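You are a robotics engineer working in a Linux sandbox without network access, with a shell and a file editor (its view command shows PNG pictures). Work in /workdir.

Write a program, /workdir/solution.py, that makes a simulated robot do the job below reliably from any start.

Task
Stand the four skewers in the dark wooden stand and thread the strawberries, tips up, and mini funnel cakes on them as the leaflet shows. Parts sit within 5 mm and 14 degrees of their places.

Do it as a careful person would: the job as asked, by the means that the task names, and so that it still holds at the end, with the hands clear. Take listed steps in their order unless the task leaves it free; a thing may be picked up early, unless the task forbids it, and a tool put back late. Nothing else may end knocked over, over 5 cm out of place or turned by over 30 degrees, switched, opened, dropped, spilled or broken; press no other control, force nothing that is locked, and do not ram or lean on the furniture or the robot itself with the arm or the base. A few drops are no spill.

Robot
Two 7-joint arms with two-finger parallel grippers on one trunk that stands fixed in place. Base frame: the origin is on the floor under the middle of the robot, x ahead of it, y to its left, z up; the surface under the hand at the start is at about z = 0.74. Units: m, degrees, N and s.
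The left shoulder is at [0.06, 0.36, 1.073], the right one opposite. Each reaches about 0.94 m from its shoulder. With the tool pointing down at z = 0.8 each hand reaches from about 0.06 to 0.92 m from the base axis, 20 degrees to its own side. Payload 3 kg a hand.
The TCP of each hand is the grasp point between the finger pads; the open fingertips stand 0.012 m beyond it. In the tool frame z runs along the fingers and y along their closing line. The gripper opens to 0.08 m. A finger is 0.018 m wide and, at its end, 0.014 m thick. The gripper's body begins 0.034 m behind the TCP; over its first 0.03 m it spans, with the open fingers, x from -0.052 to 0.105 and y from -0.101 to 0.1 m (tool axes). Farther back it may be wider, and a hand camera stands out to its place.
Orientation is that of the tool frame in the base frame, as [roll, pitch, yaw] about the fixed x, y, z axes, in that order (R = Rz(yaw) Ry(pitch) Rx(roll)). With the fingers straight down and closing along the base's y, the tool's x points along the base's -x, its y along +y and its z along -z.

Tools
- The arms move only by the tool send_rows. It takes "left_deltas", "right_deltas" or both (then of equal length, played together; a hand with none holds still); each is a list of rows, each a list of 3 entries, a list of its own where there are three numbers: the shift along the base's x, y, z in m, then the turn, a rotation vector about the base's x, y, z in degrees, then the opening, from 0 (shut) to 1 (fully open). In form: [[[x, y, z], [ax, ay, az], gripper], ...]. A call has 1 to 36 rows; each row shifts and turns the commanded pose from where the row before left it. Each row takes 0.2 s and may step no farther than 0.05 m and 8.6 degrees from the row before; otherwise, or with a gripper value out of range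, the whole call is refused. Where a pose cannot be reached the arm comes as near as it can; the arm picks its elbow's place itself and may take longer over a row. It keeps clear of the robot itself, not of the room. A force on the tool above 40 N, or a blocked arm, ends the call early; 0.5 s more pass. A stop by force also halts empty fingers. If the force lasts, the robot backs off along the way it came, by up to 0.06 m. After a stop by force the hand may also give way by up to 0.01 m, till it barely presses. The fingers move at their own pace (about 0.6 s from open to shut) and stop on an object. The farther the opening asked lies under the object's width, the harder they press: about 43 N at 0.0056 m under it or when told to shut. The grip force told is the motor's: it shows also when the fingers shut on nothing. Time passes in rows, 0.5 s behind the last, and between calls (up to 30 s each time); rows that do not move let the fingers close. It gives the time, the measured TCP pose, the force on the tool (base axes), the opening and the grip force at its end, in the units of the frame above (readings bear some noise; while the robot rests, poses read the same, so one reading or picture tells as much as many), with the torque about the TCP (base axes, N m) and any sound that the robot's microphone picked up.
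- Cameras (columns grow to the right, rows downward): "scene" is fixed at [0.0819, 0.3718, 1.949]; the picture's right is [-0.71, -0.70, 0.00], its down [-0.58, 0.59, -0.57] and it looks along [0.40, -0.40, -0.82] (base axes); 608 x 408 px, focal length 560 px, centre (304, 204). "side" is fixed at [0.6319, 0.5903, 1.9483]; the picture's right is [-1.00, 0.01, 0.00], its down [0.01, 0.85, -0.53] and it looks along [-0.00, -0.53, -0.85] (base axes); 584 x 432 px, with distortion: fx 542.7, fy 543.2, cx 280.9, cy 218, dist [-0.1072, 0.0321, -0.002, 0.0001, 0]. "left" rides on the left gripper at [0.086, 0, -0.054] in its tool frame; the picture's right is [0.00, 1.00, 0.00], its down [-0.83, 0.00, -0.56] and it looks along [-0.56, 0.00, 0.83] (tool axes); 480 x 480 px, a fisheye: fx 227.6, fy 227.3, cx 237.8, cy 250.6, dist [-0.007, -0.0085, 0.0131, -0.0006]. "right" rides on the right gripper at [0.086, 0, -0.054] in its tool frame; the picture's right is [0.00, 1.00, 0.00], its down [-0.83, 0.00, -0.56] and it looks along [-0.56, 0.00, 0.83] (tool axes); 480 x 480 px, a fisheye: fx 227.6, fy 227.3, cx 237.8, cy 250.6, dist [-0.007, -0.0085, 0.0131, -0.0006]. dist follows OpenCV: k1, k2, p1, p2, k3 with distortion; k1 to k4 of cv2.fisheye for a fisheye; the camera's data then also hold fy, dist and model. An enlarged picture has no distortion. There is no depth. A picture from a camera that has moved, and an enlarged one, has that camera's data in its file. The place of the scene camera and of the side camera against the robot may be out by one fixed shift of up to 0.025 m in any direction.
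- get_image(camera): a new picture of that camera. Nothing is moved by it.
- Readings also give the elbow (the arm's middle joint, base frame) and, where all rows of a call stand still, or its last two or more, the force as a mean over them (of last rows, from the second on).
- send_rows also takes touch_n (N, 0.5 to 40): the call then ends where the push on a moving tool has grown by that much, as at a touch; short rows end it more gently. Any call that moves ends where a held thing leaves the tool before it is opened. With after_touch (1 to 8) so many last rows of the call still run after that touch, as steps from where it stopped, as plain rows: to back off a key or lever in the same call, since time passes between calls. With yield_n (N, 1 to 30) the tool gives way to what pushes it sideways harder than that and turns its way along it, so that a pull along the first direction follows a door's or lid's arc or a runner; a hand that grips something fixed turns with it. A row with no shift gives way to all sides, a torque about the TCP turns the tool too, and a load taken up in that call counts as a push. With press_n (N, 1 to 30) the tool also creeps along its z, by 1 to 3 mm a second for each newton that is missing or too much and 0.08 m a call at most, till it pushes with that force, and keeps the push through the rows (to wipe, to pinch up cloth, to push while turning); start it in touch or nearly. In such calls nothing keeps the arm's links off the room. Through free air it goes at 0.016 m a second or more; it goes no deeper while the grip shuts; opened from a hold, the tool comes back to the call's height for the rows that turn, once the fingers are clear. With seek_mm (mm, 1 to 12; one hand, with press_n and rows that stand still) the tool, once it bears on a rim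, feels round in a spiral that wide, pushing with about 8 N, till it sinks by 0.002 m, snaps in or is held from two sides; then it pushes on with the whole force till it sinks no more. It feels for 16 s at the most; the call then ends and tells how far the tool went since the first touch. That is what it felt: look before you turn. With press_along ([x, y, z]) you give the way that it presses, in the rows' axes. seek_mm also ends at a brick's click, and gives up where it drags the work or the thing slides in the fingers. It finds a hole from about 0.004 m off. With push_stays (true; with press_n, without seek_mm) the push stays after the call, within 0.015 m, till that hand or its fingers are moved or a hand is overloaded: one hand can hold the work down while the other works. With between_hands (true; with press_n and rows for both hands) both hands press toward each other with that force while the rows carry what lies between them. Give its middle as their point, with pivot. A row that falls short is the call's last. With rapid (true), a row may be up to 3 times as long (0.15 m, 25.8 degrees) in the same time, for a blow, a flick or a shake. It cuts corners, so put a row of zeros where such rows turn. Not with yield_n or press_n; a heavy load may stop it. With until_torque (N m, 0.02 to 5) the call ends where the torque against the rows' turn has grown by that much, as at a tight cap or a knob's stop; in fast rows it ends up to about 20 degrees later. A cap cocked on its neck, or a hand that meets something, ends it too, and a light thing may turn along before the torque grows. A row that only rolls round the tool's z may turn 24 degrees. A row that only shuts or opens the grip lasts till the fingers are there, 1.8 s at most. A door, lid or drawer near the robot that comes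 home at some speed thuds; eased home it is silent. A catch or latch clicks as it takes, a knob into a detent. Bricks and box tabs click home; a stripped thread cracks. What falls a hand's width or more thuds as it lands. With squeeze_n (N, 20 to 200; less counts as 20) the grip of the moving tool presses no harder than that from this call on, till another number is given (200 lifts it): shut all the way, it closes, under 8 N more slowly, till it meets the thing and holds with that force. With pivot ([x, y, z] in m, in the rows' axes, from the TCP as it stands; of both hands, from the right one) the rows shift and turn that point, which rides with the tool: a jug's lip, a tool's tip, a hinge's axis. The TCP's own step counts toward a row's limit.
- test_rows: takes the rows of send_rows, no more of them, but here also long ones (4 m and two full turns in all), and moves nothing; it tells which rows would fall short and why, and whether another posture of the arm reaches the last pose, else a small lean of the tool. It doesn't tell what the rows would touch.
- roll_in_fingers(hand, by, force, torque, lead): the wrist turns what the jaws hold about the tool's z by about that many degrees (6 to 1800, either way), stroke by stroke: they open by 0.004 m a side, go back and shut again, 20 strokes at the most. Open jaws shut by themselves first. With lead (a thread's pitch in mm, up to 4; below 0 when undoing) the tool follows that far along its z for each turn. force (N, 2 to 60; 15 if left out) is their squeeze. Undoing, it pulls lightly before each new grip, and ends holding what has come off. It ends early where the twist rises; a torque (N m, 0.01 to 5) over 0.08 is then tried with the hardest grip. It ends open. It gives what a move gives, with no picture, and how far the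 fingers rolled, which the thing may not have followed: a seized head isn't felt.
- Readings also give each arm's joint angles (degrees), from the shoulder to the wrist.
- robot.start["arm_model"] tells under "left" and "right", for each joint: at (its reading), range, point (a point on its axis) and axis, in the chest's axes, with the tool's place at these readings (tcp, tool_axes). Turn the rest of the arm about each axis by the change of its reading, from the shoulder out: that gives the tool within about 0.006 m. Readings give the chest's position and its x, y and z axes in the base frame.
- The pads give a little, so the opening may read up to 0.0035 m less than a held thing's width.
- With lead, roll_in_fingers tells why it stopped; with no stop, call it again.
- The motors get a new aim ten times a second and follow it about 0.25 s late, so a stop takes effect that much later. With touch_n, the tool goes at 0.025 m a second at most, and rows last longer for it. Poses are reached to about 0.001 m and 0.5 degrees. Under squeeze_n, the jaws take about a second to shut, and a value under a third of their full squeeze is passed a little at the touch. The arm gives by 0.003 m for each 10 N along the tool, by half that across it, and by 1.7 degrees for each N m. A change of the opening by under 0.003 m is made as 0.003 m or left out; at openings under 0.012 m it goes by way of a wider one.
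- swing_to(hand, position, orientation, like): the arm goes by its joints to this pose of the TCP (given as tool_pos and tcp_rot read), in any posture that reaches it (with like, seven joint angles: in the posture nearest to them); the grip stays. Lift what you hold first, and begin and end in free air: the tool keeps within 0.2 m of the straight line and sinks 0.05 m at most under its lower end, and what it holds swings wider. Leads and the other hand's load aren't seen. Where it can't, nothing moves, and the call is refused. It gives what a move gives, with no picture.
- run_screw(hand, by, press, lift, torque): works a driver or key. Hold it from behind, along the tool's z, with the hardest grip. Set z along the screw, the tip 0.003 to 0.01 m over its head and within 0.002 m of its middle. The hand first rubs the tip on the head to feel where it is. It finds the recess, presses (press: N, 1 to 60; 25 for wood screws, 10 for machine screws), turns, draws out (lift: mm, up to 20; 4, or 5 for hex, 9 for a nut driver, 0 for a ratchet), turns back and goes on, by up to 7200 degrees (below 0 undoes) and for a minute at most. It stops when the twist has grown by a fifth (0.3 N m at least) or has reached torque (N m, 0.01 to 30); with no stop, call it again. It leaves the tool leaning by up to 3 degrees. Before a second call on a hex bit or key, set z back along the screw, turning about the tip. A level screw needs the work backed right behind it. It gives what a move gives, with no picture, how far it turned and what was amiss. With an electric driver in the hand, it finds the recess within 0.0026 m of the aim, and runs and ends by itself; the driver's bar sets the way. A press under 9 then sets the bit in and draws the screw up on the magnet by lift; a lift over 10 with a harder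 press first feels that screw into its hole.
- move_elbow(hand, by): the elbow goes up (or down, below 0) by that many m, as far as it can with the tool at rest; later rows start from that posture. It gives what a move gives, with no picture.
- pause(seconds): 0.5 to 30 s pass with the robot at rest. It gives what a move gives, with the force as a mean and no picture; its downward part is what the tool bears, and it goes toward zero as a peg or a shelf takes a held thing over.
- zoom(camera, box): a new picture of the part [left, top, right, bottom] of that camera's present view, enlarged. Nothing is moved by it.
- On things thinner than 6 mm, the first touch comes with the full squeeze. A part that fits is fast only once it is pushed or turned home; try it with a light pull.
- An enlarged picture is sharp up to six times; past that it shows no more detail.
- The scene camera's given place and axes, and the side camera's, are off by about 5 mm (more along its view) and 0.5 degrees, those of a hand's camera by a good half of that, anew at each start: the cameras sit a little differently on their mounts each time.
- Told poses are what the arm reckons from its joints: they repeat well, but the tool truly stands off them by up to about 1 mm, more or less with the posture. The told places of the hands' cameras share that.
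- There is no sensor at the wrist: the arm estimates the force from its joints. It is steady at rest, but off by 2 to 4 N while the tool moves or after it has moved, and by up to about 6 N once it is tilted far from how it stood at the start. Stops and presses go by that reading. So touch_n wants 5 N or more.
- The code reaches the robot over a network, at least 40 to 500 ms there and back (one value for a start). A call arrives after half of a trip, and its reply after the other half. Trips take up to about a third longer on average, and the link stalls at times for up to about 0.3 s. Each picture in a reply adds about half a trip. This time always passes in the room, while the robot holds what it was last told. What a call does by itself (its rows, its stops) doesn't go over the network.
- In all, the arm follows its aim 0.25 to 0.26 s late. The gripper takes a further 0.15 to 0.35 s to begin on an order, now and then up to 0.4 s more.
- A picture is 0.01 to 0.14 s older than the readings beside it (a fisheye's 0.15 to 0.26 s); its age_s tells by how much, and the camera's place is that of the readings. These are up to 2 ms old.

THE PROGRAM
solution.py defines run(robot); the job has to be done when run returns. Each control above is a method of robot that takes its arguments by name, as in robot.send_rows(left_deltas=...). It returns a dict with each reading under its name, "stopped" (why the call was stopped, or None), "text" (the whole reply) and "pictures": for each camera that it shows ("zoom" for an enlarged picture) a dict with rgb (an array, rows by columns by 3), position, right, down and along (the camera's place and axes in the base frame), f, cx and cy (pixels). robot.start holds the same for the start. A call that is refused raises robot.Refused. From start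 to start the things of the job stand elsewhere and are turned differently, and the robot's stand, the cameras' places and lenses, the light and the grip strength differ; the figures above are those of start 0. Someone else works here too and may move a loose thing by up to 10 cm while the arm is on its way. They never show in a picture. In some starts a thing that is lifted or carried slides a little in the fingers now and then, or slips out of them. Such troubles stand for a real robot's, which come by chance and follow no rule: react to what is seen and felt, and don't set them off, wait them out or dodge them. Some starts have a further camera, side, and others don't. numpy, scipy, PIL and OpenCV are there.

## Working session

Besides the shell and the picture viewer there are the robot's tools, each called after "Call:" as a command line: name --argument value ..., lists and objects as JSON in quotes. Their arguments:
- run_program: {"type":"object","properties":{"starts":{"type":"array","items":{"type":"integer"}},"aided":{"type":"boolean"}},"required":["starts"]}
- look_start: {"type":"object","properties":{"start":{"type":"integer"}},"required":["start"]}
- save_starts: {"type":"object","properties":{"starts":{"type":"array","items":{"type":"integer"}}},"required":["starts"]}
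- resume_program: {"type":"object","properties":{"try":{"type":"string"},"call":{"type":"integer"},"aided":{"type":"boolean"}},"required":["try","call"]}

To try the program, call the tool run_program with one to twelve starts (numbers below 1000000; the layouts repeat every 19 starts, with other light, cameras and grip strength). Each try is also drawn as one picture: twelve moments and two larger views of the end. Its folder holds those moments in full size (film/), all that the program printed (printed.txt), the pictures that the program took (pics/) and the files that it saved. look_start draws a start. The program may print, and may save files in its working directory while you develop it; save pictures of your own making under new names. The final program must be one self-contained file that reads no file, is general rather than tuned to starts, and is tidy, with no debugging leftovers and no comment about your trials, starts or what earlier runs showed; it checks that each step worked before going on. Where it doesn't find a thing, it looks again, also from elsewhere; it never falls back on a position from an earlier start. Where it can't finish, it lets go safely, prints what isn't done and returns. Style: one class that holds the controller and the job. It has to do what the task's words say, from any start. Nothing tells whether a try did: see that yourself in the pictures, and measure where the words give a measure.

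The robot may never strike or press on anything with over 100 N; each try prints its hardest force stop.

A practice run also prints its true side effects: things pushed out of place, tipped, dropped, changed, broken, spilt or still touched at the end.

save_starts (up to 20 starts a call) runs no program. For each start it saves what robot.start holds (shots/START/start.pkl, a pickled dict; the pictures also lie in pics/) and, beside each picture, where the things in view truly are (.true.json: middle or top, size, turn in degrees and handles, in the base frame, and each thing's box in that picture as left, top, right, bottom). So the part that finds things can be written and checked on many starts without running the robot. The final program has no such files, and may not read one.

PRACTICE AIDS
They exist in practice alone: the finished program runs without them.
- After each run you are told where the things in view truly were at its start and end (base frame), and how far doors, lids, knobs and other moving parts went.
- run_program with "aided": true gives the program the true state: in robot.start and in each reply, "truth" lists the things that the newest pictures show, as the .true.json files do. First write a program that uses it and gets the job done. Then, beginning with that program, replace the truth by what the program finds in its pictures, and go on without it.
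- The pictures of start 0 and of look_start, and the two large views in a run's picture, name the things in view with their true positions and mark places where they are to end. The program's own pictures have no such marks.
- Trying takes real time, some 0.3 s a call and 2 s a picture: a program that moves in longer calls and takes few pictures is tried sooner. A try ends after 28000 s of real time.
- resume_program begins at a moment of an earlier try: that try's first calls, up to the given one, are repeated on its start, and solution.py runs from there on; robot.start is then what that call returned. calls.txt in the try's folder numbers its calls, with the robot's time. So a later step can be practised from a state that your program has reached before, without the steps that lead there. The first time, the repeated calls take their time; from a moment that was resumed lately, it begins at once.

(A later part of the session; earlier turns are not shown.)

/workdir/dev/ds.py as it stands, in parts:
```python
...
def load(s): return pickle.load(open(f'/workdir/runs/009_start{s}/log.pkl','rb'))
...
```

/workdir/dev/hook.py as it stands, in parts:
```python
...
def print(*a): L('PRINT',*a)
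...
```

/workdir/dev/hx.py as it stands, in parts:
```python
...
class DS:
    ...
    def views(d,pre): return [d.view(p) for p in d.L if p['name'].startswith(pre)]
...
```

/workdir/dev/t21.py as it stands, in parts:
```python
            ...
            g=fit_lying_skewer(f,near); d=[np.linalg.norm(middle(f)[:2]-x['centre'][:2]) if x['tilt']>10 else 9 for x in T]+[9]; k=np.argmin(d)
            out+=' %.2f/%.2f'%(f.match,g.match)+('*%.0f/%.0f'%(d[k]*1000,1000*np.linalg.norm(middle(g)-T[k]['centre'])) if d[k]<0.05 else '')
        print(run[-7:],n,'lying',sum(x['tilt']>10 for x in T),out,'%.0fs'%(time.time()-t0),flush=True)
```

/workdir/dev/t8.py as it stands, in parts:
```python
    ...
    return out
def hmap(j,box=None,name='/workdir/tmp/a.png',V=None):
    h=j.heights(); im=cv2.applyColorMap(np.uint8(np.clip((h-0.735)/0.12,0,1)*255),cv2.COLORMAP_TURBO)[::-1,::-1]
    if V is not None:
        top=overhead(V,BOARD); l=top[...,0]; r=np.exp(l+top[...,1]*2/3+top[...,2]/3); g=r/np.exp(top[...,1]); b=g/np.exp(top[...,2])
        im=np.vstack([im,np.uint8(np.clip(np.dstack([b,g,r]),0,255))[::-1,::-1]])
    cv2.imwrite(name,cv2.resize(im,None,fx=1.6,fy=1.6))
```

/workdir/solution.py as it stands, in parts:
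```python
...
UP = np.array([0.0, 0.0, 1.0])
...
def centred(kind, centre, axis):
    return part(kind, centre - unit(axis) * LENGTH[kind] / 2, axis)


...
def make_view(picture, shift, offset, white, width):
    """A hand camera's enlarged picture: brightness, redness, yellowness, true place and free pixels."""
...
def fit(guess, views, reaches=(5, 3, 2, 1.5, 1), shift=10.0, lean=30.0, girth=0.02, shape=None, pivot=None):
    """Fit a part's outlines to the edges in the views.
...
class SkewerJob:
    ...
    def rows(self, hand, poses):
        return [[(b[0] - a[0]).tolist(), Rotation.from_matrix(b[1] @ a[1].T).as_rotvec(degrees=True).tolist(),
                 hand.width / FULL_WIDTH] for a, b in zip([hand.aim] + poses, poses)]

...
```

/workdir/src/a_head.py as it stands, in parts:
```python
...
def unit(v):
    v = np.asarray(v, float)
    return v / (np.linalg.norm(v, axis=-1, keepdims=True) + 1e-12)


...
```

Call:
run_program --starts '[92,93,94,95,96,97,98,99,100,101,102,103]' --aided false

```text
start 92: the program ran to its end; ended at 1259 s after 901 calls; force stops 0; side effects: none; picture: runs/042_start92/film.png
truly, at the start (base frame, m): bamboo skewer middle [0.55, 0.075, 0.818], turned -90.0 degrees; cored strawberry middle [0.485, 0.115, 0.763], turned 62.0 degrees; mini funnel cake middle [0.494, -0.199, 0.758], turned -3.0 degrees; cored strawberry middle [0.478, 0.232, 0.757], turned 141.0 degrees; bamboo skewer middle [0.55, 0.005, 0.818], turned -90.0 degrees; mini funnel cake middle [0.575, -0.314, 0.76], turned 71.0 degrees; cored strawberry middle [0.582, 0.36, 0.769], turned -12.0 degrees; mini funnel cake middle [0.585, -0.465, 0.758], turned -116.0 degrees; bamboo skewer middle [0.55, -0.065, 0.818], turned -90.0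 degrees; mini funnel cake middle [0.764, -0.301, 0.76], turned 163.0 degrees; cored strawberry middle [0.726, 0.211, 0.769], turned 87.0 degrees; mini funnel cake middle [0.677, -0.284, 0.76], turned -27.0 degrees; bamboo skewer middle [0.55, -0.135, 0.818], turned -90.0 degrees; cored strawberry middle [0.757, 0.282, 0.769], turned 93.0 degrees; mini funnel cake middle [0.722, -0.451, 0.76], turned -85.0 degrees; cored strawberry middle [0.625, 0.274, 0.769], turned 2.0 degrees
truly, at the end (base frame, m): bamboo skewer middle [0.69, 0.084, 0.828], turned 175.0 degrees; cored strawberry middle [0.689, -0.145, 0.815], turned -107.0 degrees; mini funnel cake middle [0.689, 0.084, 0.84], turned -1.0 degrees; cored strawberry middle [0.69, -0.143, 0.865], turned 25.0 degrees; bamboo skewer middle [0.69, 0.007, 0.828], turned -79.0 degrees; mini funnel cake middle [0.689, -0.144, 0.84], turned 81.0 degrees; cored strawberry middle [0.69, 0.083, 0.865], turned -36.0 degrees; mini funnel cake middle [0.69, -0.069, 0.856], turned -78.0 degrees; bamboo skewer middle [0.69, -0.068, 0.828], turned -96.0 degrees; mini funnel cake middle [0.689, -0.067, 0.806], turned 177.0 degrees; cored strawberry middle [0.689, 0.085, 0.815], turned 80.0 degrees; mini funnel cake middle [0.69, 0.006, 0.806], turned 5.0 degrees; bamboo skewer middle [0.689, -0.144, 0.828], turned -79.0 degrees; cored strawberry middle [0.69, -0.068, 0.831], turned 60.0 degrees; mini funnel cake middle [0.69, 0.007, 0.856], turned -43.0 degrees; cored strawberry middle [0.69, 0.007, 0.831], turned -19.0 degrees
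Setback: the cake is not seen between the fingers
Setback: no cake is seen at place 1
Setback: no cake is seen at place 1
Setback: the cake is not seen between the fingers
Setback: no cake is seen at place 3
Setback: no cake is seen at place 3

start 93: the program ran to its end; ended at 1139 s after 920 calls; force stops 0; side effects: none; picture: runs/042_start93/film.png
truly, at the start (base frame, m): bamboo skewer middle [0.55, -0.025, 0.818], turned -90.0 degrees; cored strawberry middle [0.602, 0.168, 0.769], turned -50.0 degrees; mini funnel cake middle [0.468, -0.354, 0.748], turned 135.0 degrees; cored strawberry middle [0.455, 0.024, 0.757], turned -145.0 degrees; bamboo skewer middle [0.55, -0.095, 0.818], turned -90.0 degrees; mini funnel cake middle [0.605, -0.396, 0.76], turned 143.0 degrees; cored strawberry middle [0.576, 0.268, 0.769], turned 76.0 degrees; mini funnel cake middle [0.58, -0.591, 0.748], turned -174.0 degrees; bamboo skewer middle [0.55, -0.165, 0.818], turned -90.0 degrees; mini funnel cake middle [0.787, -0.529, 0.76], turned 3.0 degrees; cored strawberry middle [0.763, 0.223, 0.769], turned 168.0 degrees; mini funnel cake middle [0.796, -0.432, 0.76], turned -29.0 degrees; bamboo skewer middle [0.55, -0.235, 0.818], turned -90.0 degrees; cored strawberry middle [0.689, 0.213, 0.769], turned -159.0 degrees; mini funnel cake middle [0.68, -0.545, 0.76], turned 6.0 degrees; cored strawberry middle [0.742, 0.291, 0.769], turned 81.0 degrees
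truly, at the end (base frame, m): bamboo skewer middle [0.69, -0.017, 0.828], turned -66.0 degrees; cored strawberry middle [0.689, -0.169, 0.831], turned -20.0 degrees; mini funnel cake middle [0.689, -0.017, 0.84], turned -160.0 degrees; cored strawberry middle [0.689, -0.244, 0.815], turned -96.0 degrees; bamboo skewer middle [0.689, -0.093, 0.828], turned -121.0 degrees; mini funnel cake middle [0.689, -0.093, 0.806], turned 169.0 degrees; cored strawberry middle [0.69, -0.017, 0.865], turned 52.0 degrees; mini funnel cake middle [0.689, -0.169, 0.856], turned 157.0 degrees; bamboo skewer middle [0.69, -0.168, 0.828], turned -129.0 degrees; mini funnel cake middle [0.69, -0.244, 0.84], turned 58.0 degrees; cored strawberry middle [0.69, -0.092, 0.831], turned 70.0 degrees; mini funnel cake middle [0.69, -0.167, 0.806], turned -47.0 degrees; bamboo skewer middle [0.69, -0.244, 0.828], turned -61.0 degrees; cored strawberry middle [0.69, -0.016, 0.815], turned 158.0 degrees; mini funnel cake middle [0.689, -0.093, 0.856], turned 43.0 degrees; cored strawberry middle [0.69, -0.243, 0.865], turned 28.0 degrees
Setback: the berry has moved
Setback: no berry is seen at place 3
Setback: no berry is seen at place 3
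Setback: the cake has slid in the fingers
Setback: no cake is seen at place 2
Setback: no cake is seen at place 2

start 94: the program ran to its end; ended at 1376 s after 890 calls; force stops 0; side effects: none; picture: runs/042_start94/film.png
truly, at the start (base frame, m): bamboo skewer middle [0.6, -0.025, 0.818], turned -90.0 degrees; cored strawberry middle [0.519, 0.049, 0.757], turned 115.0 degrees; mini funnel cake middle [0.644, -0.314, 0.76], turned 105.0 degrees; cored strawberry middle [0.564, 0.129, 0.769], turned -161.0 degrees; bamboo skewer middle [0.6, -0.095, 0.818], turned -90.0 degrees; mini funnel cake middle [0.65, -0.493, 0.76], turned -180.0 degrees; cored strawberry middle [0.651, 0.315, 0.763], turned -154.0 degrees; mini funnel cake middle [0.632, -0.595, 0.748], turned 22.0 degrees; bamboo skewer middle [0.6, -0.165, 0.818], turned -90.0 degrees; mini funnel cake middle [0.825, -0.543, 0.76], turned -179.0 degrees; cored strawberry middle [0.801, 0.1, 0.769], turned -8.0 degrees; mini funnel cake middle [0.838, -0.471, 0.76], turned 107.0 degrees; bamboo skewer middle [0.6, -0.235, 0.818], turned -90.0 degrees; cored strawberry middle [0.703, 0.186, 0.769], turned -81.0 degrees; mini funnel cake middle [0.802, -0.371, 0.76], turned 62.0 degrees; cored strawberry middle [0.689, 0.113, 0.769], turned 21.0 degrees
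truly, at the end (base frame, m): bamboo skewer middle [0.74, -0.244, 0.828], turned -172.0 degrees; cored strawberry middle [0.74, -0.244, 0.815], turned 151.0 degrees; mini funnel cake middle [0.74, -0.092, 0.806], turned 124.0 degrees; cored strawberry middle [0.74, -0.092, 0.831], turned 179.0 degrees; bamboo skewer middle [0.74, -0.015, 0.828], turned -65.0 degrees; mini funnel cake middle [0.74, -0.242, 0.84], turned -153.0 degrees; cored strawberry middle [0.741, -0.243, 0.865], turned 135.0 degrees; mini funnel cake middle [0.741, -0.092, 0.856], turned 2.0 degrees; bamboo skewer middle [0.74, -0.091, 0.828], turned -64.0 degrees; mini funnel cake middle [0.74, -0.169, 0.856], turned 118.0 degrees; cored strawberry middle [0.74, -0.168, 0.831], turned 84.0 degrees; mini funnel cake middle [0.74, -0.015, 0.84], turned 105.0 degrees; bamboo skewer middle [0.74, -0.168, 0.828], turned -62.0 degrees; cored strawberry middle [0.74, -0.016, 0.865], turned -149.0 degrees; mini funnel cake middle [0.739, -0.168, 0.806], turned 81.0 degrees; cored strawberry middle [0.74, -0.017, 0.815], turned -20.0 degrees
Setback: the right arm stopped: stopped in row 7 (right hand): the held thing left the tool; the commanded pose is now the measured one
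Setback: no skewer is seen at place 4
Setback: no skewer is seen at place 4
Setback: the skewer is not clearly where it was seen
Setback: no skewer is seen at place 4
Setback: no skewer is seen at place 4

start 95: the program ran to its end; ended at 1239 s after 818 calls; force stops 0; side effects: none; picture: runs/042_start95/film.png
truly, at the start (base frame, m): bamboo skewer middle [0.6, -0.075, 0.818], turned -90.0 degrees; cored strawberry middle [0.533, 0.02, 0.763], turned -136.0 degrees; mini funnel cake middle [0.516, -0.332, 0.748], turned -106.0 degrees; cored strawberry middle [0.621, 0.041, 0.769], turned 99.0 degrees; bamboo skewer middle [0.6, -0.145, 0.818], turned -90.0 degrees; mini funnel cake middle [0.588, -0.445, 0.76], turned -175.0 degrees; cored strawberry middle [0.64, 0.246, 0.769], turned -172.0 degrees; mini funnel cake middle [0.652, -0.533, 0.76], turned -157.0 degrees; bamboo skewer middle [0.6, -0.215, 0.818], turned -90.0 degrees; mini funnel cake middle [0.666, -0.423, 0.76], turned 102.0 degrees; cored strawberry middle [0.842, 0.081, 0.769], turned 72.0 degrees; mini funnel cake middle [0.843, -0.496, 0.76], turned -36.0 degrees; bamboo skewer middle [0.6, -0.285, 0.818], turned -90.0 degrees; cored strawberry middle [0.683, 0.046, 0.769], turned -7.0 degrees; mini funnel cake middle [0.737, -0.597, 0.76], turned -48.0 degrees; cored strawberry middle [0.767, 0.141, 0.769], turned -138.0 degrees
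truly, at the end (base frame, m): bamboo skewer middle [0.74, -0.066, 0.828], turned -127.0 degrees; cored strawberry middle [0.741, -0.295, 0.865], turned 151.0 degrees; mini funnel cake middle [0.74, -0.219, 0.806], turned -52.0 degrees; cored strawberry middle [0.74, -0.295, 0.815], turned 69.0 degrees; bamboo skewer middle [0.74, -0.142, 0.828], turned -116.0 degrees; mini funnel cake middle [0.74, -0.067, 0.84], turned -140.0 degrees; cored strawberry middle [0.74, -0.066, 0.865], turned -154.0 degrees; mini funnel cake middle [0.74, -0.294, 0.84], turned -135.0 degrees; bamboo skewer middle [0.74, -0.218, 0.828], turned -88.0 degrees; mini funnel cake middle [0.74, -0.143, 0.806], turned 125.0 degrees; cored strawberry middle [0.739, -0.142, 0.831], turned 74.0 degrees; mini funnel cake middle [0.74, -0.218, 0.856], turned -8.0 degrees; bamboo skewer middle [0.74, -0.294, 0.828], turned -119.0 degrees; cored strawberry middle [0.739, -0.067, 0.815], turned -89.0 degrees; mini funnel cake middle [0.74, -0.143, 0.856], turned -19.0 degrees; cored strawberry middle [0.741, -0.218, 0.831], turned -175.0 degrees
Setback: there is no free way to take the berry
Setback: no berry is seen at place 2
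Setback: no berry is seen at place 2

start 96: the program ran to its end; ended at 1080 s after 860 calls; force stops 0; side effects: none; picture: runs/042_start96/film.png
truly, at the start (base frame, m): bamboo skewer middle [0.55, -0.025, 0.818], turned -90.0 degrees; cored strawberry middle [0.559, 0.026, 0.769], turned -164.0 degrees; mini funnel cake middle [0.58, -0.306, 0.76], turned -36.0 degrees; cored strawberry middle [0.576, 0.12, 0.769], turned -37.0 degrees; bamboo skewer middle [0.55, -0.095, 0.818], turned -90.0 degrees; mini funnel cake middle [0.602, -0.423, 0.76], turned -23.0 degrees; cored strawberry middle [0.58, 0.314, 0.763], turned 59.0 degrees; mini funnel cake middle [0.574, -0.54, 0.76], turned -142.0 degrees; bamboo skewer middle [0.55, -0.165, 0.818], turned -90.0 degrees; mini funnel cake middle [0.697, -0.351, 0.76], turned 111.0 degrees; cored strawberry middle [0.625, 0.221, 0.769], turned 154.0 degrees; mini funnel cake middle [0.69, -0.429, 0.76], turned 178.0 degrees; bamboo skewer middle [0.55, -0.235, 0.818], turned -90.0 degrees; cored strawberry middle [0.674, 0.109, 0.769], turned -161.0 degrees; mini funnel cake middle [0.774, -0.484, 0.76], turned -1.0 degrees; cored strawberry middle [0.753, 0.216, 0.769], turned -70.0 degrees
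truly, at the end (base frame, m): bamboo skewer middle [0.69, -0.016, 0.828], turned -119.0 degrees; cored strawberry middle [0.69, -0.243, 0.815], turned 151.0 degrees; mini funnel cake middle [0.691, -0.092, 0.806], turned -33.0 degrees; cored strawberry middle [0.69, -0.169, 0.831], turned -70.0 degrees; bamboo skewer middle [0.69, -0.092, 0.828], turned -119.0 degrees; mini funnel cake middle [0.689, -0.245, 0.84], turned -5.0 degrees; cored strawberry middle [0.689, -0.244, 0.865], turned -155.0 degrees; mini funnel cake middle [0.69, -0.167, 0.856], turned -104.0 degrees; bamboo skewer middle [0.69, -0.168, 0.828], turned -98.0 degrees; mini funnel cake middle [0.689, -0.168, 0.806], turned 113.0 degrees; cored strawberry middle [0.691, -0.092, 0.831], turned 86.0 degrees; mini funnel cake middle [0.69, -0.016, 0.84], turned -148.0 degrees; bamboo skewer middle [0.69, -0.244, 0.828], turned -114.0 degrees; cored strawberry middle [0.691, -0.017, 0.865], turned 173.0 degrees; mini funnel cake middle [0.69, -0.093, 0.856], turned 48.0 degrees; cored strawberry middle [0.689, -0.015, 0.815], turned -92.0 degrees
Setback: the berry has moved
Setback: no berry is seen at place 3
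Setback: no berry is seen at place 3

start 97: the program ran to its end; ended at 1106 s after 834 calls; force stops 0; side effects: none; picture: runs/042_start97/film.png
truly, at the start (base frame, m): bamboo skewer middle [0.55, 0.025, 0.818], turned -90.0 degrees; cored strawberry middle [0.485, 0.178, 0.763], turned 59.0 degrees; mini funnel cake middle [0.463, -0.22, 0.748], turned 159.0 degrees; cored strawberry middle [0.477, 0.082, 0.757], turned -48.0 degrees; bamboo skewer middle [0.55, -0.045, 0.818], turned -90.0 degrees; mini funnel cake middle [0.602, -0.373, 0.76], turned -23.0 degrees; cored strawberry middle [0.602, 0.367, 0.763], turned -56.0 degrees; mini funnel cake middle [0.609, -0.522, 0.756], turned 65.0 degrees; bamboo skewer middle [0.55, -0.115, 0.818], turned -90.0 degrees; mini funnel cake middle [0.72, -0.308, 0.76], turned -100.0 degrees; cored strawberry middle [0.767, 0.326, 0.769], turned -56.0 degrees; mini funnel cake middle [0.774, -0.43, 0.76], turned -64.0 degrees; bamboo skewer middle [0.55, -0.185, 0.818], turned -90.0 degrees; cored strawberry middle [0.624, 0.217, 0.769], turned 156.0 degrees; mini funnel cake middle [0.708, -0.519, 0.757], turned 67.0 degrees; cored strawberry middle [0.7, 0.169, 0.769], turned -17.0 degrees
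truly, at the end (base frame, m): bamboo skewer middle [0.69, -0.117, 0.828], turned -77.0 degrees; cored strawberry middle [0.691, -0.117, 0.831], turned -43.0 degrees; mini funnel cake middle [0.691, -0.116, 0.806], turned -136.0 degrees; cored strawberry middle [0.691, -0.194, 0.815], turned -167.0 degrees; bamboo skewer middle [0.69, -0.194, 0.828], turned -118.0 degrees; mini funnel cake middle [0.691, 0.035, 0.84], turned 13.0 degrees; cored strawberry middle [0.689, -0.194, 0.865], turned -144.0 degrees; mini funnel cake middle [0.691, -0.117, 0.856], turned 62.0 degrees; bamboo skewer middle [0.69, 0.034, 0.828], turned -60.0 degrees; mini funnel cake middle [0.689, -0.042, 0.806], turned -86.0 degrees; cored strawberry middle [0.69, 0.034, 0.865], turned -83.0 degrees; mini funnel cake middle [0.689, -0.195, 0.84], turned -30.0 degrees; bamboo skewer middle [0.69, -0.042, 0.828], turned -85.0 degrees; cored strawberry middle [0.691, -0.042, 0.831], turned 136.0 degrees; mini funnel cake middle [0.689, -0.041, 0.856], turned 160.0 degrees; cored strawberry middle [0.691, 0.035, 0.815], turned -27.0 degrees
Setback: the berry has moved
Setback: no berry is seen at place 4
Setback: no berry is seen at place 4

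start 98: the program ran to its end; ended at 1276 s after 916 calls; force stops 0; side effects: none; picture: runs/042_start98/film.png
truly, at the start (base frame, m): bamboo skewer middle [0.55, 0.075, 0.818], turned -90.0 degrees; cored strawberry middle [0.592, 0.445, 0.756], turned -7.0 degrees; mini funnel cake middle [0.472, -0.238, 0.748], turned 162.0 degrees; cored strawberry middle [0.558, 0.166, 0.769], turned -137.0 degrees; bamboo skewer middle [0.55, 0.005, 0.818], turned -90.0 degrees; mini funnel cake middle [0.573, -0.35, 0.76], turned -94.0 degrees; cored strawberry middle [0.582, 0.29, 0.769], turned 159.0 degrees; mini funnel cake middle [0.592, -0.487, 0.748], turned -79.0 degrees; bamboo skewer middle [0.55, -0.065, 0.818], turned -90.0 degrees; mini funnel cake middle [0.608, -0.246, 0.76], turned 80.0 degrees; cored strawberry middle [0.733, 0.371, 0.769], turned 167.0 degrees; mini funnel cake middle [0.78, -0.38, 0.76], turned 33.0 degrees; bamboo skewer middle [0.55, -0.135, 0.818], turned -90.0 degrees; cored strawberry middle [0.652, 0.308, 0.769], turned 33.0 degrees; mini funnel cake middle [0.78, -0.273, 0.76], turned -48.0 degrees; cored strawberry middle [0.659, 0.38, 0.769], turned 17.0 degrees
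truly, at the end (base frame, m): bamboo skewer middle [0.69, 0.084, 0.828], turned -56.0 degrees; cored strawberry middle [0.69, 0.085, 0.865], turned 175.0 degrees; mini funnel cake middle [0.691, 0.084, 0.84], turned -54.0 degrees; cored strawberry middle [0.69, -0.144, 0.815], turned -166.0 degrees; bamboo skewer middle [0.69, 0.008, 0.828], turned -73.0 degrees; mini funnel cake middle [0.69, -0.144, 0.84], turned -77.0 degrees; cored strawberry middle [0.691, 0.084, 0.815], turned 121.0 degrees; mini funnel cake middle [0.69, -0.068, 0.856], turned -94.0 degrees; bamboo skewer middle [0.69, -0.067, 0.828], turned -99.0 degrees; mini funnel cake middle [0.689, 0.007, 0.806], turned 107.0 degrees; cored strawberry middle [0.69, 0.008, 0.831], turned 143.0 degrees; mini funnel cake middle [0.69, 0.008, 0.856], turned 26.0 degrees; bamboo skewer middle [0.69, -0.144, 0.828], turned -83.0 degrees; cored strawberry middle [0.69, -0.144, 0.865], turned 24.0 degrees; mini funnel cake middle [0.689, -0.068, 0.806], turned 15.0 degrees; cored strawberry middle [0.69, -0.066, 0.831], turned -10.0 degrees
Setback: the berry is not seen between the fingers
Setback: no berry is seen at place 1
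Setback: no berry is seen at place 1

start 99: the program ran to its end; ended at 1220 s after 941 calls; force stops 0; side effects: none; picture: runs/042_start99/film.png
truly, at the start (base frame, m): bamboo skewer middle [0.6, 0.025, 0.818], turned -90.0 degrees; cored strawberry middle [0.646, 0.238, 0.769], turned 170.0 degrees; mini funnel cake middle [0.578, -0.289, 0.76], turned 28.0 degrees; cored strawberry middle [0.52, 0.162, 0.757], turned -179.0 degrees; bamboo skewer middle [0.6, -0.045, 0.818], turned -90.0 degrees; mini funnel cake middle [0.652, -0.373, 0.76], turned -23.0 degrees; cored strawberry middle [0.566, 0.098, 0.769], turned -132.0 degrees; mini funnel cake middle [0.648, -0.474, 0.76], turned -90.0 degrees; bamboo skewer middle [0.6, -0.115, 0.818], turned -90.0 degrees; mini funnel cake middle [0.831, -0.359, 0.76], turned 70.0 degrees; cored strawberry middle [0.667, 0.303, 0.769], turned -28.0 degrees; mini funnel cake middle [0.74, -0.349, 0.76], turned -166.0 degrees; bamboo skewer middle [0.6, -0.185, 0.818], turned -90.0 degrees; cored strawberry middle [0.767, 0.175, 0.769], turned -101.0 degrees; mini funnel cake middle [0.772, -0.485, 0.76], turned 71.0 degrees; cored strawberry middle [0.789, 0.275, 0.769], turned 0.0 degrees
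truly, at the end (base frame, m): bamboo skewer middle [0.74, 0.034, 0.828], turned -55.0 degrees; cored strawberry middle [0.74, -0.118, 0.831], turned -174.0 degrees; mini funnel cake middle [0.74, -0.043, 0.806], turned 50.0 degrees; cored strawberry middle [0.741, -0.041, 0.831], turned 76.0 degrees; bamboo skewer middle [0.74, -0.194, 0.828], turned 16.0 degrees; mini funnel cake middle [0.74, -0.195, 0.84], turned -9.0 degrees; cored strawberry middle [0.739, -0.194, 0.815], turned -161.0 degrees; mini funnel cake middle [0.74, -0.043, 0.856], turned -51.0 degrees; bamboo skewer middle [0.74, -0.042, 0.828], turned -68.0 degrees; mini funnel cake middle [0.74, 0.034, 0.84], turned 85.0 degrees; cored strawberry middle [0.74, -0.193, 0.865], turned -85.0 degrees; mini funnel cake middle [0.739, -0.118, 0.806], turned -149.0 degrees; bamboo skewer middle [0.74, -0.118, 0.828], turned -87.0 degrees; cored strawberry middle [0.739, 0.034, 0.815], turned -114.0 degrees; mini funnel cake middle [0.74, -0.118, 0.856], turned 88.0 degrees; cored strawberry middle [0.739, 0.034, 0.865], turned -21.0 degrees
Setback: the right arm stopped: stopped in row 5 (right hand): the held thing left the tool; the commanded pose is now the measured one
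Setback: no skewer is seen at place 4
Setback: no skewer is seen at place 4
Setback: the cake is not seen between the fingers
Setback: no cake is seen at place 3
Setback: no cake is seen at place 3

start 100: the program ran to its end; ended at 1225 s after 763 calls; force stops 0; side effects: none; picture: runs/042_start100/film.png
truly, at the start (base frame, m): bamboo skewer middle [0.55, -0.025, 0.818], turned -90.0 degrees; cored strawberry middle [0.477, 0.129, 0.757], turned 139.0 degrees; mini funnel cake middle [0.472, -0.276, 0.748], turned -26.0 degrees; cored strawberry middle [0.525, 0.043, 0.769], turned 49.0 degrees; bamboo skewer middle [0.55, -0.095, 0.818], turned -90.0 degrees; mini funnel cake middle [0.574, -0.404, 0.76], turned -3.0 degrees; cored strawberry middle [0.596, 0.146, 0.769], turned 84.0 degrees; mini funnel cake middle [0.596, -0.555, 0.76], turned 159.0 degrees; bamboo skewer middle [0.55, -0.165, 0.818], turned -90.0 degrees; mini funnel cake middle [0.777, -0.443, 0.76], turned 3.0 degrees; cored strawberry middle [0.697, 0.091, 0.769], turned 111.0 degrees; mini funnel cake middle [0.7, -0.402, 0.76], turned 89.0 degrees; bamboo skewer middle [0.55, -0.235, 0.818], turned -90.0 degrees; cored strawberry middle [0.618, 0.075, 0.769], turned 57.0 degrees; mini funnel cake middle [0.794, -0.353, 0.76], turned 90.0 degrees; cored strawberry middle [0.779, 0.195, 0.769], turned 52.0 degrees
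truly, at the end (base frame, m): bamboo skewer middle [0.69, -0.016, 0.828], turned -82.0 degrees; cored strawberry middle [0.689, -0.244, 0.865], turned 16.0 degrees; mini funnel cake middle [0.69, -0.016, 0.84], turned 39.0 degrees; cored strawberry middle [0.69, -0.169, 0.831], turned 27.0 degrees; bamboo skewer middle [0.69, -0.092, 0.828], turned -99.0 degrees; mini funnel cake middle [0.689, -0.244, 0.84], turned 4.0 degrees; cored strawberry middle [0.691, -0.017, 0.865], turned 72.0 degrees; mini funnel cake middle [0.689, -0.169, 0.856], turned -171.0 degrees; bamboo skewer middle [0.69, -0.168, 0.828], turned -112.0 degrees; mini funnel cake middle [0.69, -0.093, 0.856], turned 49.0 degrees; cored strawberry middle [0.69, -0.091, 0.831], turned 35.0 degrees; mini funnel cake middle [0.689, -0.169, 0.806], turned 134.0 degrees; bamboo skewer middle [0.69, -0.244, 0.828], turned -95.0 degrees; cored strawberry middle [0.69, -0.244, 0.815], turned 34.0 degrees; mini funnel cake middle [0.689, -0.092, 0.806], turned 145.0 degrees; cored strawberry middle [0.69, -0.016, 0.815], turned 47.0 degrees

start 101: the program ran to its end; ended at 1135 s after 862 calls; force stops 0; side effects: none; picture: runs/042_start101/film.png
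truly, at the start (base frame, m): bamboo skewer middle [0.55, 0.025, 0.818], turned -90.0 degrees; cored strawberry middle [0.588, 0.297, 0.769], turned -175.0 degrees; mini funnel cake middle [0.579, -0.267, 0.76], turned 159.0 degrees; cored strawberry middle [0.471, 0.107, 0.757], turned -102.0 degrees; bamboo skewer middle [0.55, -0.045, 0.818], turned -90.0 degrees; mini funnel cake middle [0.602, -0.373, 0.76], turned -23.0 degrees; cored strawberry middle [0.531, 0.135, 0.769], turned 114.0 degrees; mini funnel cake middle [0.595, -0.451, 0.76], turned 44.0 degrees; bamboo skewer middle [0.55, -0.115, 0.818], turned -90.0 degrees; mini funnel cake middle [0.779, -0.307, 0.76], turned 59.0 degrees; cored strawberry middle [0.76, 0.171, 0.769], turned -17.0 degrees; mini funnel cake middle [0.69, -0.379, 0.76], turned 178.0 degrees; bamboo skewer middle [0.55, -0.185, 0.818], turned -90.0 degrees; cored strawberry middle [0.675, 0.222, 0.769], turned 57.0 degrees; mini funnel cake middle [0.744, -0.457, 0.76], turned 105.0 degrees; cored strawberry middle [0.681, 0.336, 0.769], turned -172.0 degrees
truly, at the end (base frame, m): bamboo skewer middle [0.69, 0.034, 0.828], turned -97.0 degrees; cored strawberry middle [0.69, 0.034, 0.865], turned 168.0 degrees; mini funnel cake middle [0.69, -0.043, 0.806], turned 176.0 degrees; cored strawberry middle [0.691, -0.117, 0.831], turned 145.0 degrees; bamboo skewer middle [0.69, -0.042, 0.828], turned -95.0 degrees; mini funnel cake middle [0.69, -0.194, 0.84], turned -7.0 degrees; cored strawberry middle [0.691, -0.195, 0.815], turned 109.0 degrees; mini funnel cake middle [0.69, -0.119, 0.856], turned 86.0 degrees; bamboo skewer middle [0.69, -0.118, 0.828], turned -88.0 degrees; mini funnel cake middle [0.691,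 -0.117, 0.806], turned 71.0 degrees; cored strawberry middle [0.691, 0.035, 0.815], turned -38.0 degrees; mini funnel cake middle [0.69, 0.035, 0.84], turned -148.0 degrees; bamboo skewer middle [0.69, -0.194, 0.828], turned -79.0 degrees; cored strawberry middle [0.69, -0.043, 0.831], turned 31.0 degrees; mini funnel cake middle [0.69, -0.043, 0.856], turned 144.0 degrees; cored strawberry middle [0.69, -0.193, 0.865], turned -75.0 degrees
Setback: the cake is not seen between the fingers
Setback: no cake is seen at place 2
Setback: no cake is seen at place 2

start 102: the program ran to its end; ended at 1270 s after 830 calls; force stops 0; side effects: none; picture: runs/042_start102/film.png
truly, at the start (base frame, m): bamboo skewer middle [0.6, 0.025, 0.818], turned -90.0 degrees; cored strawberry middle [0.585, 0.101, 0.769], turned 165.0 degrees; mini funnel cake middle [0.522, -0.245, 0.748], turned -61.0 degrees; cored strawberry middle [0.519, 0.13, 0.757], turned -108.0 degrees; bamboo skewer middle [0.6, -0.045, 0.818], turned -90.0 degrees; mini funnel cake middle [0.646, -0.426, 0.76], turned -18.0 degrees; cored strawberry middle [0.649, 0.267, 0.769], turned -62.0 degrees; mini funnel cake middle [0.624, -0.522, 0.756], turned 3.0 degrees; bamboo skewer middle [0.6, -0.115, 0.818], turned -90.0 degrees; mini funnel cake middle [0.736, -0.348, 0.76], turned 81.0 degrees; cored strawberry middle [0.707, 0.394, 0.756], turned 0.0 degrees; mini funnel cake middle [0.843, -0.371, 0.76], turned 127.0 degrees; bamboo skewer middle [0.6, -0.185, 0.818], turned -90.0 degrees; cored strawberry middle [0.748, 0.181, 0.769], turned 9.0 degrees; mini funnel cake middle [0.734, -0.439, 0.76], turned -109.0 degrees; cored strawberry middle [0.822, 0.294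, 0.769], turned -45.0 degrees
truly, at the end (base frame, m): bamboo skewer middle [0.74, 0.034, 0.828], turned -100.0 degrees; cored strawberry middle [0.74, -0.194, 0.815], turned 111.0 degrees; mini funnel cake middle [0.741, -0.118, 0.806], turned 4.0 degrees; cored strawberry middle [0.74, -0.042, 0.831], turned -41.0 degrees; bamboo skewer middle [0.74, -0.194, 0.828], turned -135.0 degrees; mini funnel cake middle [0.74, -0.043, 0.856], turned 8.0 degrees; cored strawberry middle [0.74, -0.118, 0.831], turned -51.0 degrees; mini funnel cake middle [0.741, -0.117, 0.856], turned -11.0 degrees; bamboo skewer middle [0.74, -0.042, 0.828], turned -99.0 degrees; mini funnel cake middle [0.74, -0.041, 0.806], turned 113.0 degrees; cored strawberry middle [0.74, -0.193, 0.865], turned 149.0 degrees; mini funnel cake middle [0.741, 0.034, 0.84], turned 143.0 degrees; bamboo skewer middle [0.74, -0.118, 0.828], turned -119.0 degrees; cored strawberry middle [0.741, 0.034, 0.815], turned -5.0 degrees; mini funnel cake middle [0.74, -0.193, 0.84], turned -87.0 degrees; cored strawberry middle [0.741, 0.033, 0.865], turned -64.0 degrees

start 103: the program ran to its end; ended at 1122 s after 887 calls; force stops 0; side effects: none; picture: runs/042_start103/film.png
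truly, at the start (base frame, m): bamboo skewer middle [0.55, -0.125, 0.818], turned -90.0 degrees; cored strawberry middle [0.604, 0.079, 0.769], turned 176.0 degrees; mini funnel cake middle [0.507, -0.441, 0.76], turned -32.0 degrees; cored strawberry middle [0.457, -0.011, 0.756], turned -100.0 degrees; bamboo skewer middle [0.55, -0.195, 0.818], turned -90.0 degrees; mini funnel cake middle [0.556, -0.516, 0.76], turned -90.0 degrees; cored strawberry middle [0.601, 0.181, 0.769], turned 134.0 degrees; mini funnel cake middle [0.582, -0.675, 0.755], turned 55.0 degrees; bamboo skewer middle [0.55, -0.265, 0.818], turned -90.0 degrees; mini funnel cake middle [0.684, -0.512, 0.76], turned 126.0 degrees; cored strawberry middle [0.629, 0.024, 0.769], turned 170.0 degrees; mini funnel cake middle [0.788, -0.54, 0.76], turned 31.0 degrees; bamboo skewer middle [0.55, -0.335, 0.818], turned -90.0 degrees; cored strawberry middle [0.79, 0.029, 0.769], turned -150.0 degrees; mini funnel cake middle [0.724, -0.622, 0.76], turned 162.0 degrees; cored strawberry middle [0.69, 0.087, 0.769], turned 50.0 degrees
truly, at the end (base frame, m): bamboo skewer middle [0.69, -0.116, 0.828], turned -123.0 degrees; cored strawberry middle [0.691, -0.268, 0.831], turned 147.0 degrees; mini funnel cake middle [0.691, -0.192, 0.806], turned -43.0 degrees; cored strawberry middle [0.69, -0.344, 0.815], turned 156.0 degrees; bamboo skewer middle [0.69, -0.192, 0.828], turned -110.0 degrees; mini funnel cake middle [0.69, -0.117, 0.84], turned -53.0 degrees; cored strawberry middle [0.691, -0.115, 0.865], turned 111.0 degrees; mini funnel cake middle [0.69, -0.269, 0.856], turned 138.0 degrees; bamboo skewer middle [0.69, -0.268, 0.828], turned -81.0 degrees; mini funnel cake middle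 [0.69, -0.268, 0.806], turned 141.0 degrees; cored strawberry middle [0.689, -0.116, 0.815], turned 149.0 degrees; mini funnel cake middle [0.689, -0.345, 0.84], turned 69.0 degrees; bamboo skewer middle [0.69, -0.344, 0.828], turned -123.0 degrees; cored strawberry middle [0.691, -0.343, 0.865], turned -123.0 degrees; mini funnel cake middle [0.691, -0.193, 0.856], turned -158.0 degrees; cored strawberry middle [0.69, -0.192, 0.831], turned 44.0 degrees
Setback: the berry has moved
Setback: no berry is seen at place 4
Setback: no berry is seen at place 4
```

```bash
cd /workdir; cmp solution.py tmp/sol_042.py && echo same; ls runs/042_start92 runs/042_start92/film; cat runs/042_start95/printed.txt | cut -c1-300
```

```text
same
runs/042_start92:
calls.txt
film
film.png
pics
printed.txt
solution.py

runs/042_start92/film:
00_0s.png
01_36s.png
02_86s.png
03_128s.png
04_209s.png
05_292s.png
06_451s.png
07_622s.png
08_766s.png
09_896s.png
10_1103s.png
11_1259s.png
Setback: there is no free way to take the berry
Setback: no berry is seen at place 2
Setback: no berry is seen at place 2
```

View /workdir/runs/042_start94/film.png

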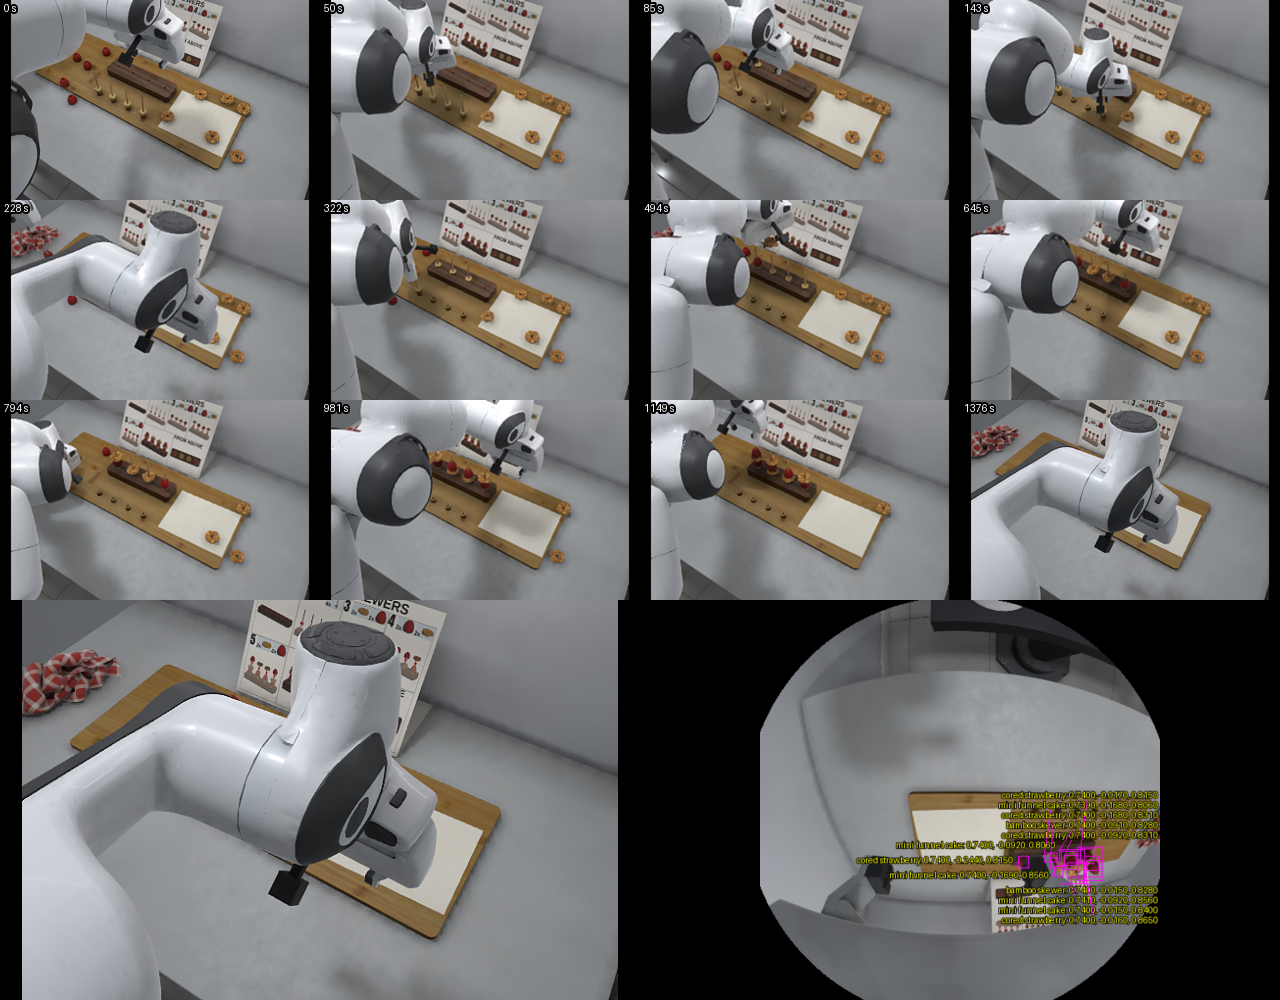

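```bash
cd /workdir; cat runs/042_start92/pics/$(ls runs/042_start92/pics | grep zoom.json | tail -1); echo; head -5 runs/042_start92/calls.txt | cut -c1-200; tail -22 runs/042_start92/calls.txt | cut -c1-160; ls runs/042_start92/pics | wc -l; ls runs/042_start92/pics | tail -8
```

```text
{"position": [0.5845, -0.265, 1.0242], "right": [-0.0047, 1.0, 0.0009], "down": [0.8282, 0.0033, 0.5604], "along": [0.5604, 0.0033, -0.8282], "f": 879.4, "cx": -328.2, "cy": 265.4, "age_s": 0.237}
1 1.1 s send_rows
2 3.6 s send_rows
3 6.3 s send_rows
4 6.6 s zoom
5 6.9 s zoom
880 1227.1 s send_rows
881 1228.2 s send_rows
882 1229.4 s send_rows
883 1229.6 s zoom
884 1231.5 s send_rows
885 1231.7 s zoom
886 1237.1 s send_rows
887 1237.3 s zoom
888 1239.2 s send_rows
889 1241.1 s send_rows
890 1241.3 s zoom
891 1244.8 s send_rows
892 1246.4 s send_rows
893 1247.5 s send_rows
894 1249.0 s send_rows
895 1251.9 s send_rows
896 1252.2 s zoom
897 1254.0 s send_rows
898 1254.2 s zoom
899 1255.9 s send_rows
900 1256.2 s zoom
901 1259.1 s send_rows
592
951_zoom.json
951_zoom.png
957_zoom.json
957_zoom.png
959_zoom.json
959_zoom.png
961_zoom.json
961_zoom.png
```

```bash
cd /workdir; cat > dev/tips.py <<'E'
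"""python3 dev/tips.py RUN start:x:y1 ... : crops of each berry's confirm views + tip-up / tip-down fit"""
import sys,json,glob,re,cv2,numpy as np
ns={}; exec(open('solution.py').read(),ns); globals().update({k:v for k,v in ns.items() if not k.startswith('__')})
run=sys.argv[1]; rows=[]
for arg in sys.argv[2:]:
    s,x,y1=arg.split(':'); x,y1=float(x),float(y1); d=f'runs/{run}_start{s}/pics/'
    Z=[(f,json.load(open(f))) for f in sorted(glob.glob(d+'*_zoom.json'),key=lambda f:int(f.split('/')[-1].split('_')[0]))]
    tiles=[]; txt=[]
    for i,z in ((0,.815),(3,.815),(1,.831),(2,.831),(0,.865),(3,.865)):
        P=np.array([x,y1-0.076*i,z]); ok=[]
        for k,(f,c) in enumerate(Z):
            A=np.array([c['right'],c['down'],c['along']]).T; D=(P-c['position'])@A; px=D[:2]/D[2]*c['f']+[c['cx'],c['cy']]
            ok.append((np.linalg.norm(px-240)*D[2]/c['f'] if abs(c['position'][2]-1.0245)<0.002 else 9,px,c['f']/D[2]))
        e=np.array([o[0] for o in ok]); tri=[k for k in range(len(Z)-2) if e[k:k+3].max()<0.0105]
        # the last triple in which the berry is the part looked at
        tri=[k for k in tri if e[k:k+3].mean()<min(e[j:j+3].mean() for j in tri)+0.003]
        k=tri[-1]; views=[]
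        for f,c in Z[k:k+3]:
            pic=dict(c,rgb=cv2.imread(f.replace('.json','.png'))[...,::-1].copy())
            views.append(make_view(pic,np.zeros(3),np.zeros(3),np.zeros(2),0.08))
        m=[fit(centred('berry',P,a),views,(7,5,3,2,1.5),shift=6,lean=2).match for a in (UP,-UP)]
        txt.append('%.2f/%.2f'%tuple(m))
        j=max(range(k,k+3),key=lambda j:np.linalg.norm((P-Z[j][1]['position'])[:2]))
        im=cv2.imread(Z[j][0].replace('.json','.png')); t=cv2.resize(cv2.rotate(im,cv2.ROTATE_90_CLOCKWISE if Z[j][1]['position'][1]>P[1] else cv2.ROTATE_90_COUNTERCLOCKWISE),(128,128),interpolation=cv2.INTER_AREA)
        tiles.append(t)
    cv2.putText(tiles[0],s,(2,14),0,0.5,(0,255,255),1); rows.append(np.hstack(tiles)); print(s,'match tip up / tip down:',' '.join(txt),flush=True)
if len(rows)%2: rows.append(rows[0]*0)
cv2.imwrite('tmp/a.png',np.vstack([np.hstack(rows[i:i+2]) for i in range(0,len(rows),2)]))
E
python3 dev/tips.py 042 92:.69:.084 93:.69:-.016 94:.74:-.016 95:.74:-.066 96:.69:-.016 97:.69:.034 98:.69:.084 99:.74:.034 100:.69:-.016 101:.69:.034 102:.74:.034 103:.69:-.116
```

```text
92 match tip up / tip down: 0.57/0.47 0.64/0.57 0.62/0.51 0.57/0.48 0.63/0.45 0.62/0.46Traceback (most recent call last):
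  File "/workdir/dev/tips.py", line 17, in <module>
    k=tri[-1]; views=[]
      ~~~^^^^
IndexError: list index out of range
```

View /workdir/tmp/a.png

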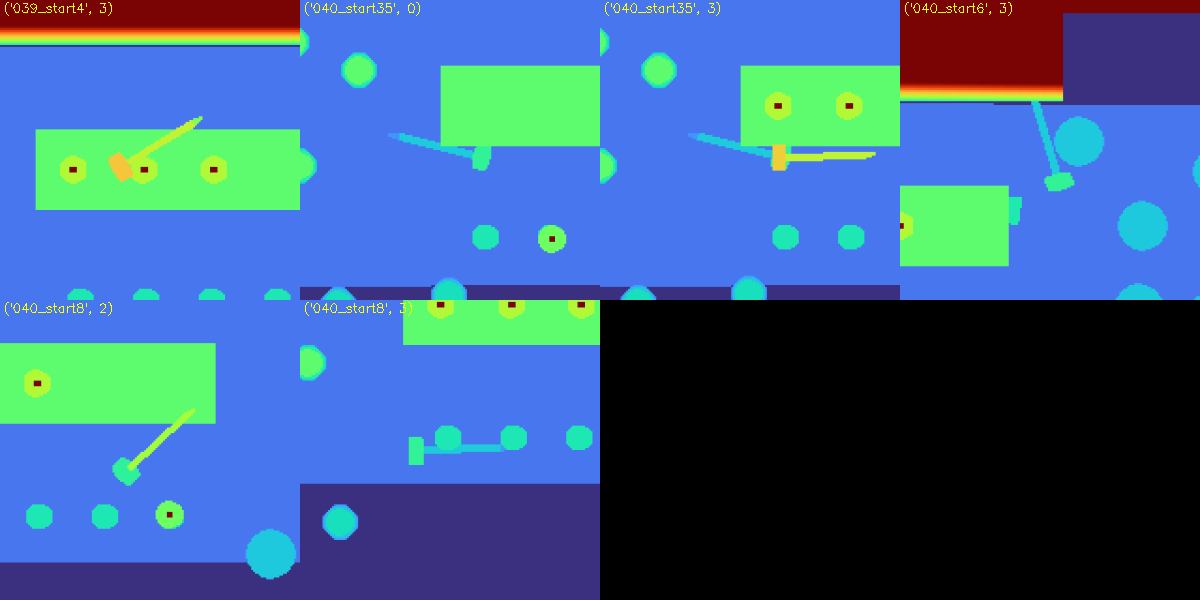

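```bash
cd /workdir; python3 - <<'E'
s=open('dev/tips.py').read()
old=s[s.index("        e=np.array([o[0]"):s.index("        k=tri[-1]")]
new='''        e=np.array([o[0] for o in ok]); err={}
        for k in range(len(Z)-2):
            if e[k:k+3].max()<0.03:
                M=np.zeros((3,3)); b=np.zeros(3)
                for f,c in Z[k:k+3]:
                    w=unit(np.array([c['right'],c['down'],c['along']]).T@[(240-c['cx'])/c['f'],(240-c['cy'])/c['f'],1]); N=np.eye(3)-np.outer(w,w); M+=N; b+=N@c['position']
                err[k]=np.linalg.norm(np.linalg.solve(M+1e-9*np.eye(3),b)-P)
        tri=[k for k in err if err[k]<min(err.values())+0.002]
'''
open('dev/tips.py','w').write(s.replace(old,new))
E
rm -f tmp/a.png; python3 dev/tips.py 042 92:.69:.084 93:.69:-.016 94:.74:-.016 95:.74:-.066 96:.69:-.016 97:.69:.034 98:.69:.084 99:.74:.034 100:.69:-.016 101:.69:.034 102:.74:.034 103:.69:-.116
```

```text
92 match tip up / tip down: 0.57/0.47 0.64/0.57 0.62/0.51 0.57/0.48 0.63/0.45 0.62/0.46
93 match tip up / tip down: 0.72/0.60 0.66/0.59 0.61/0.51 0.64/0.58 0.06/0.07 0.57/0.16
94 match tip up / tip down: 0.67/0.53 0.68/0.58 0.71/0.62 0.63/0.49 0.68/0.41 0.05/0.10
95 match tip up / tip down: 0.66/0.57 0.61/0.51 0.65/0.54 0.63/0.47 0.69/0.50 0.62/0.48
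96 match tip up / tip down: 0.73/0.61 0.69/0.63 0.61/0.50 0.74/0.62 0.59/0.43 0.66/0.46
97 match tip up / tip down: 0.68/0.55 0.67/0.55 0.67/0.60 0.64/0.52 0.68/0.55 0.55/0.50
98 match tip up / tip down: 0.07/0.06 0.66/0.52 0.64/0.52 0.61/0.54 0.63/0.49 0.57/0.43
99 match tip up / tip down: 0.60/0.51 0.60/0.49 0.61/0.50 0.10/0.07 0.63/0.46 0.07/0.08
100 match tip up / tip down: 0.69/0.62 0.60/0.52 0.58/0.51 0.59/0.49 0.68/0.53 0.57/0.43
101 match tip up / tip down: 0.67/0.53 0.62/0.47 0.63/0.57 0.66/0.57 0.65/0.47 0.58/0.41
102 match tip up / tip down: 0.61/0.47 0.55/0.48 0.52/0.47 0.61/0.50 0.58/0.43 0.50/0.43
103 match tip up / tip down: 0.70/0.57 0.56/0.52 0.58/0.53 0.61/0.56 0.64/0.50 0.61/0.46
```

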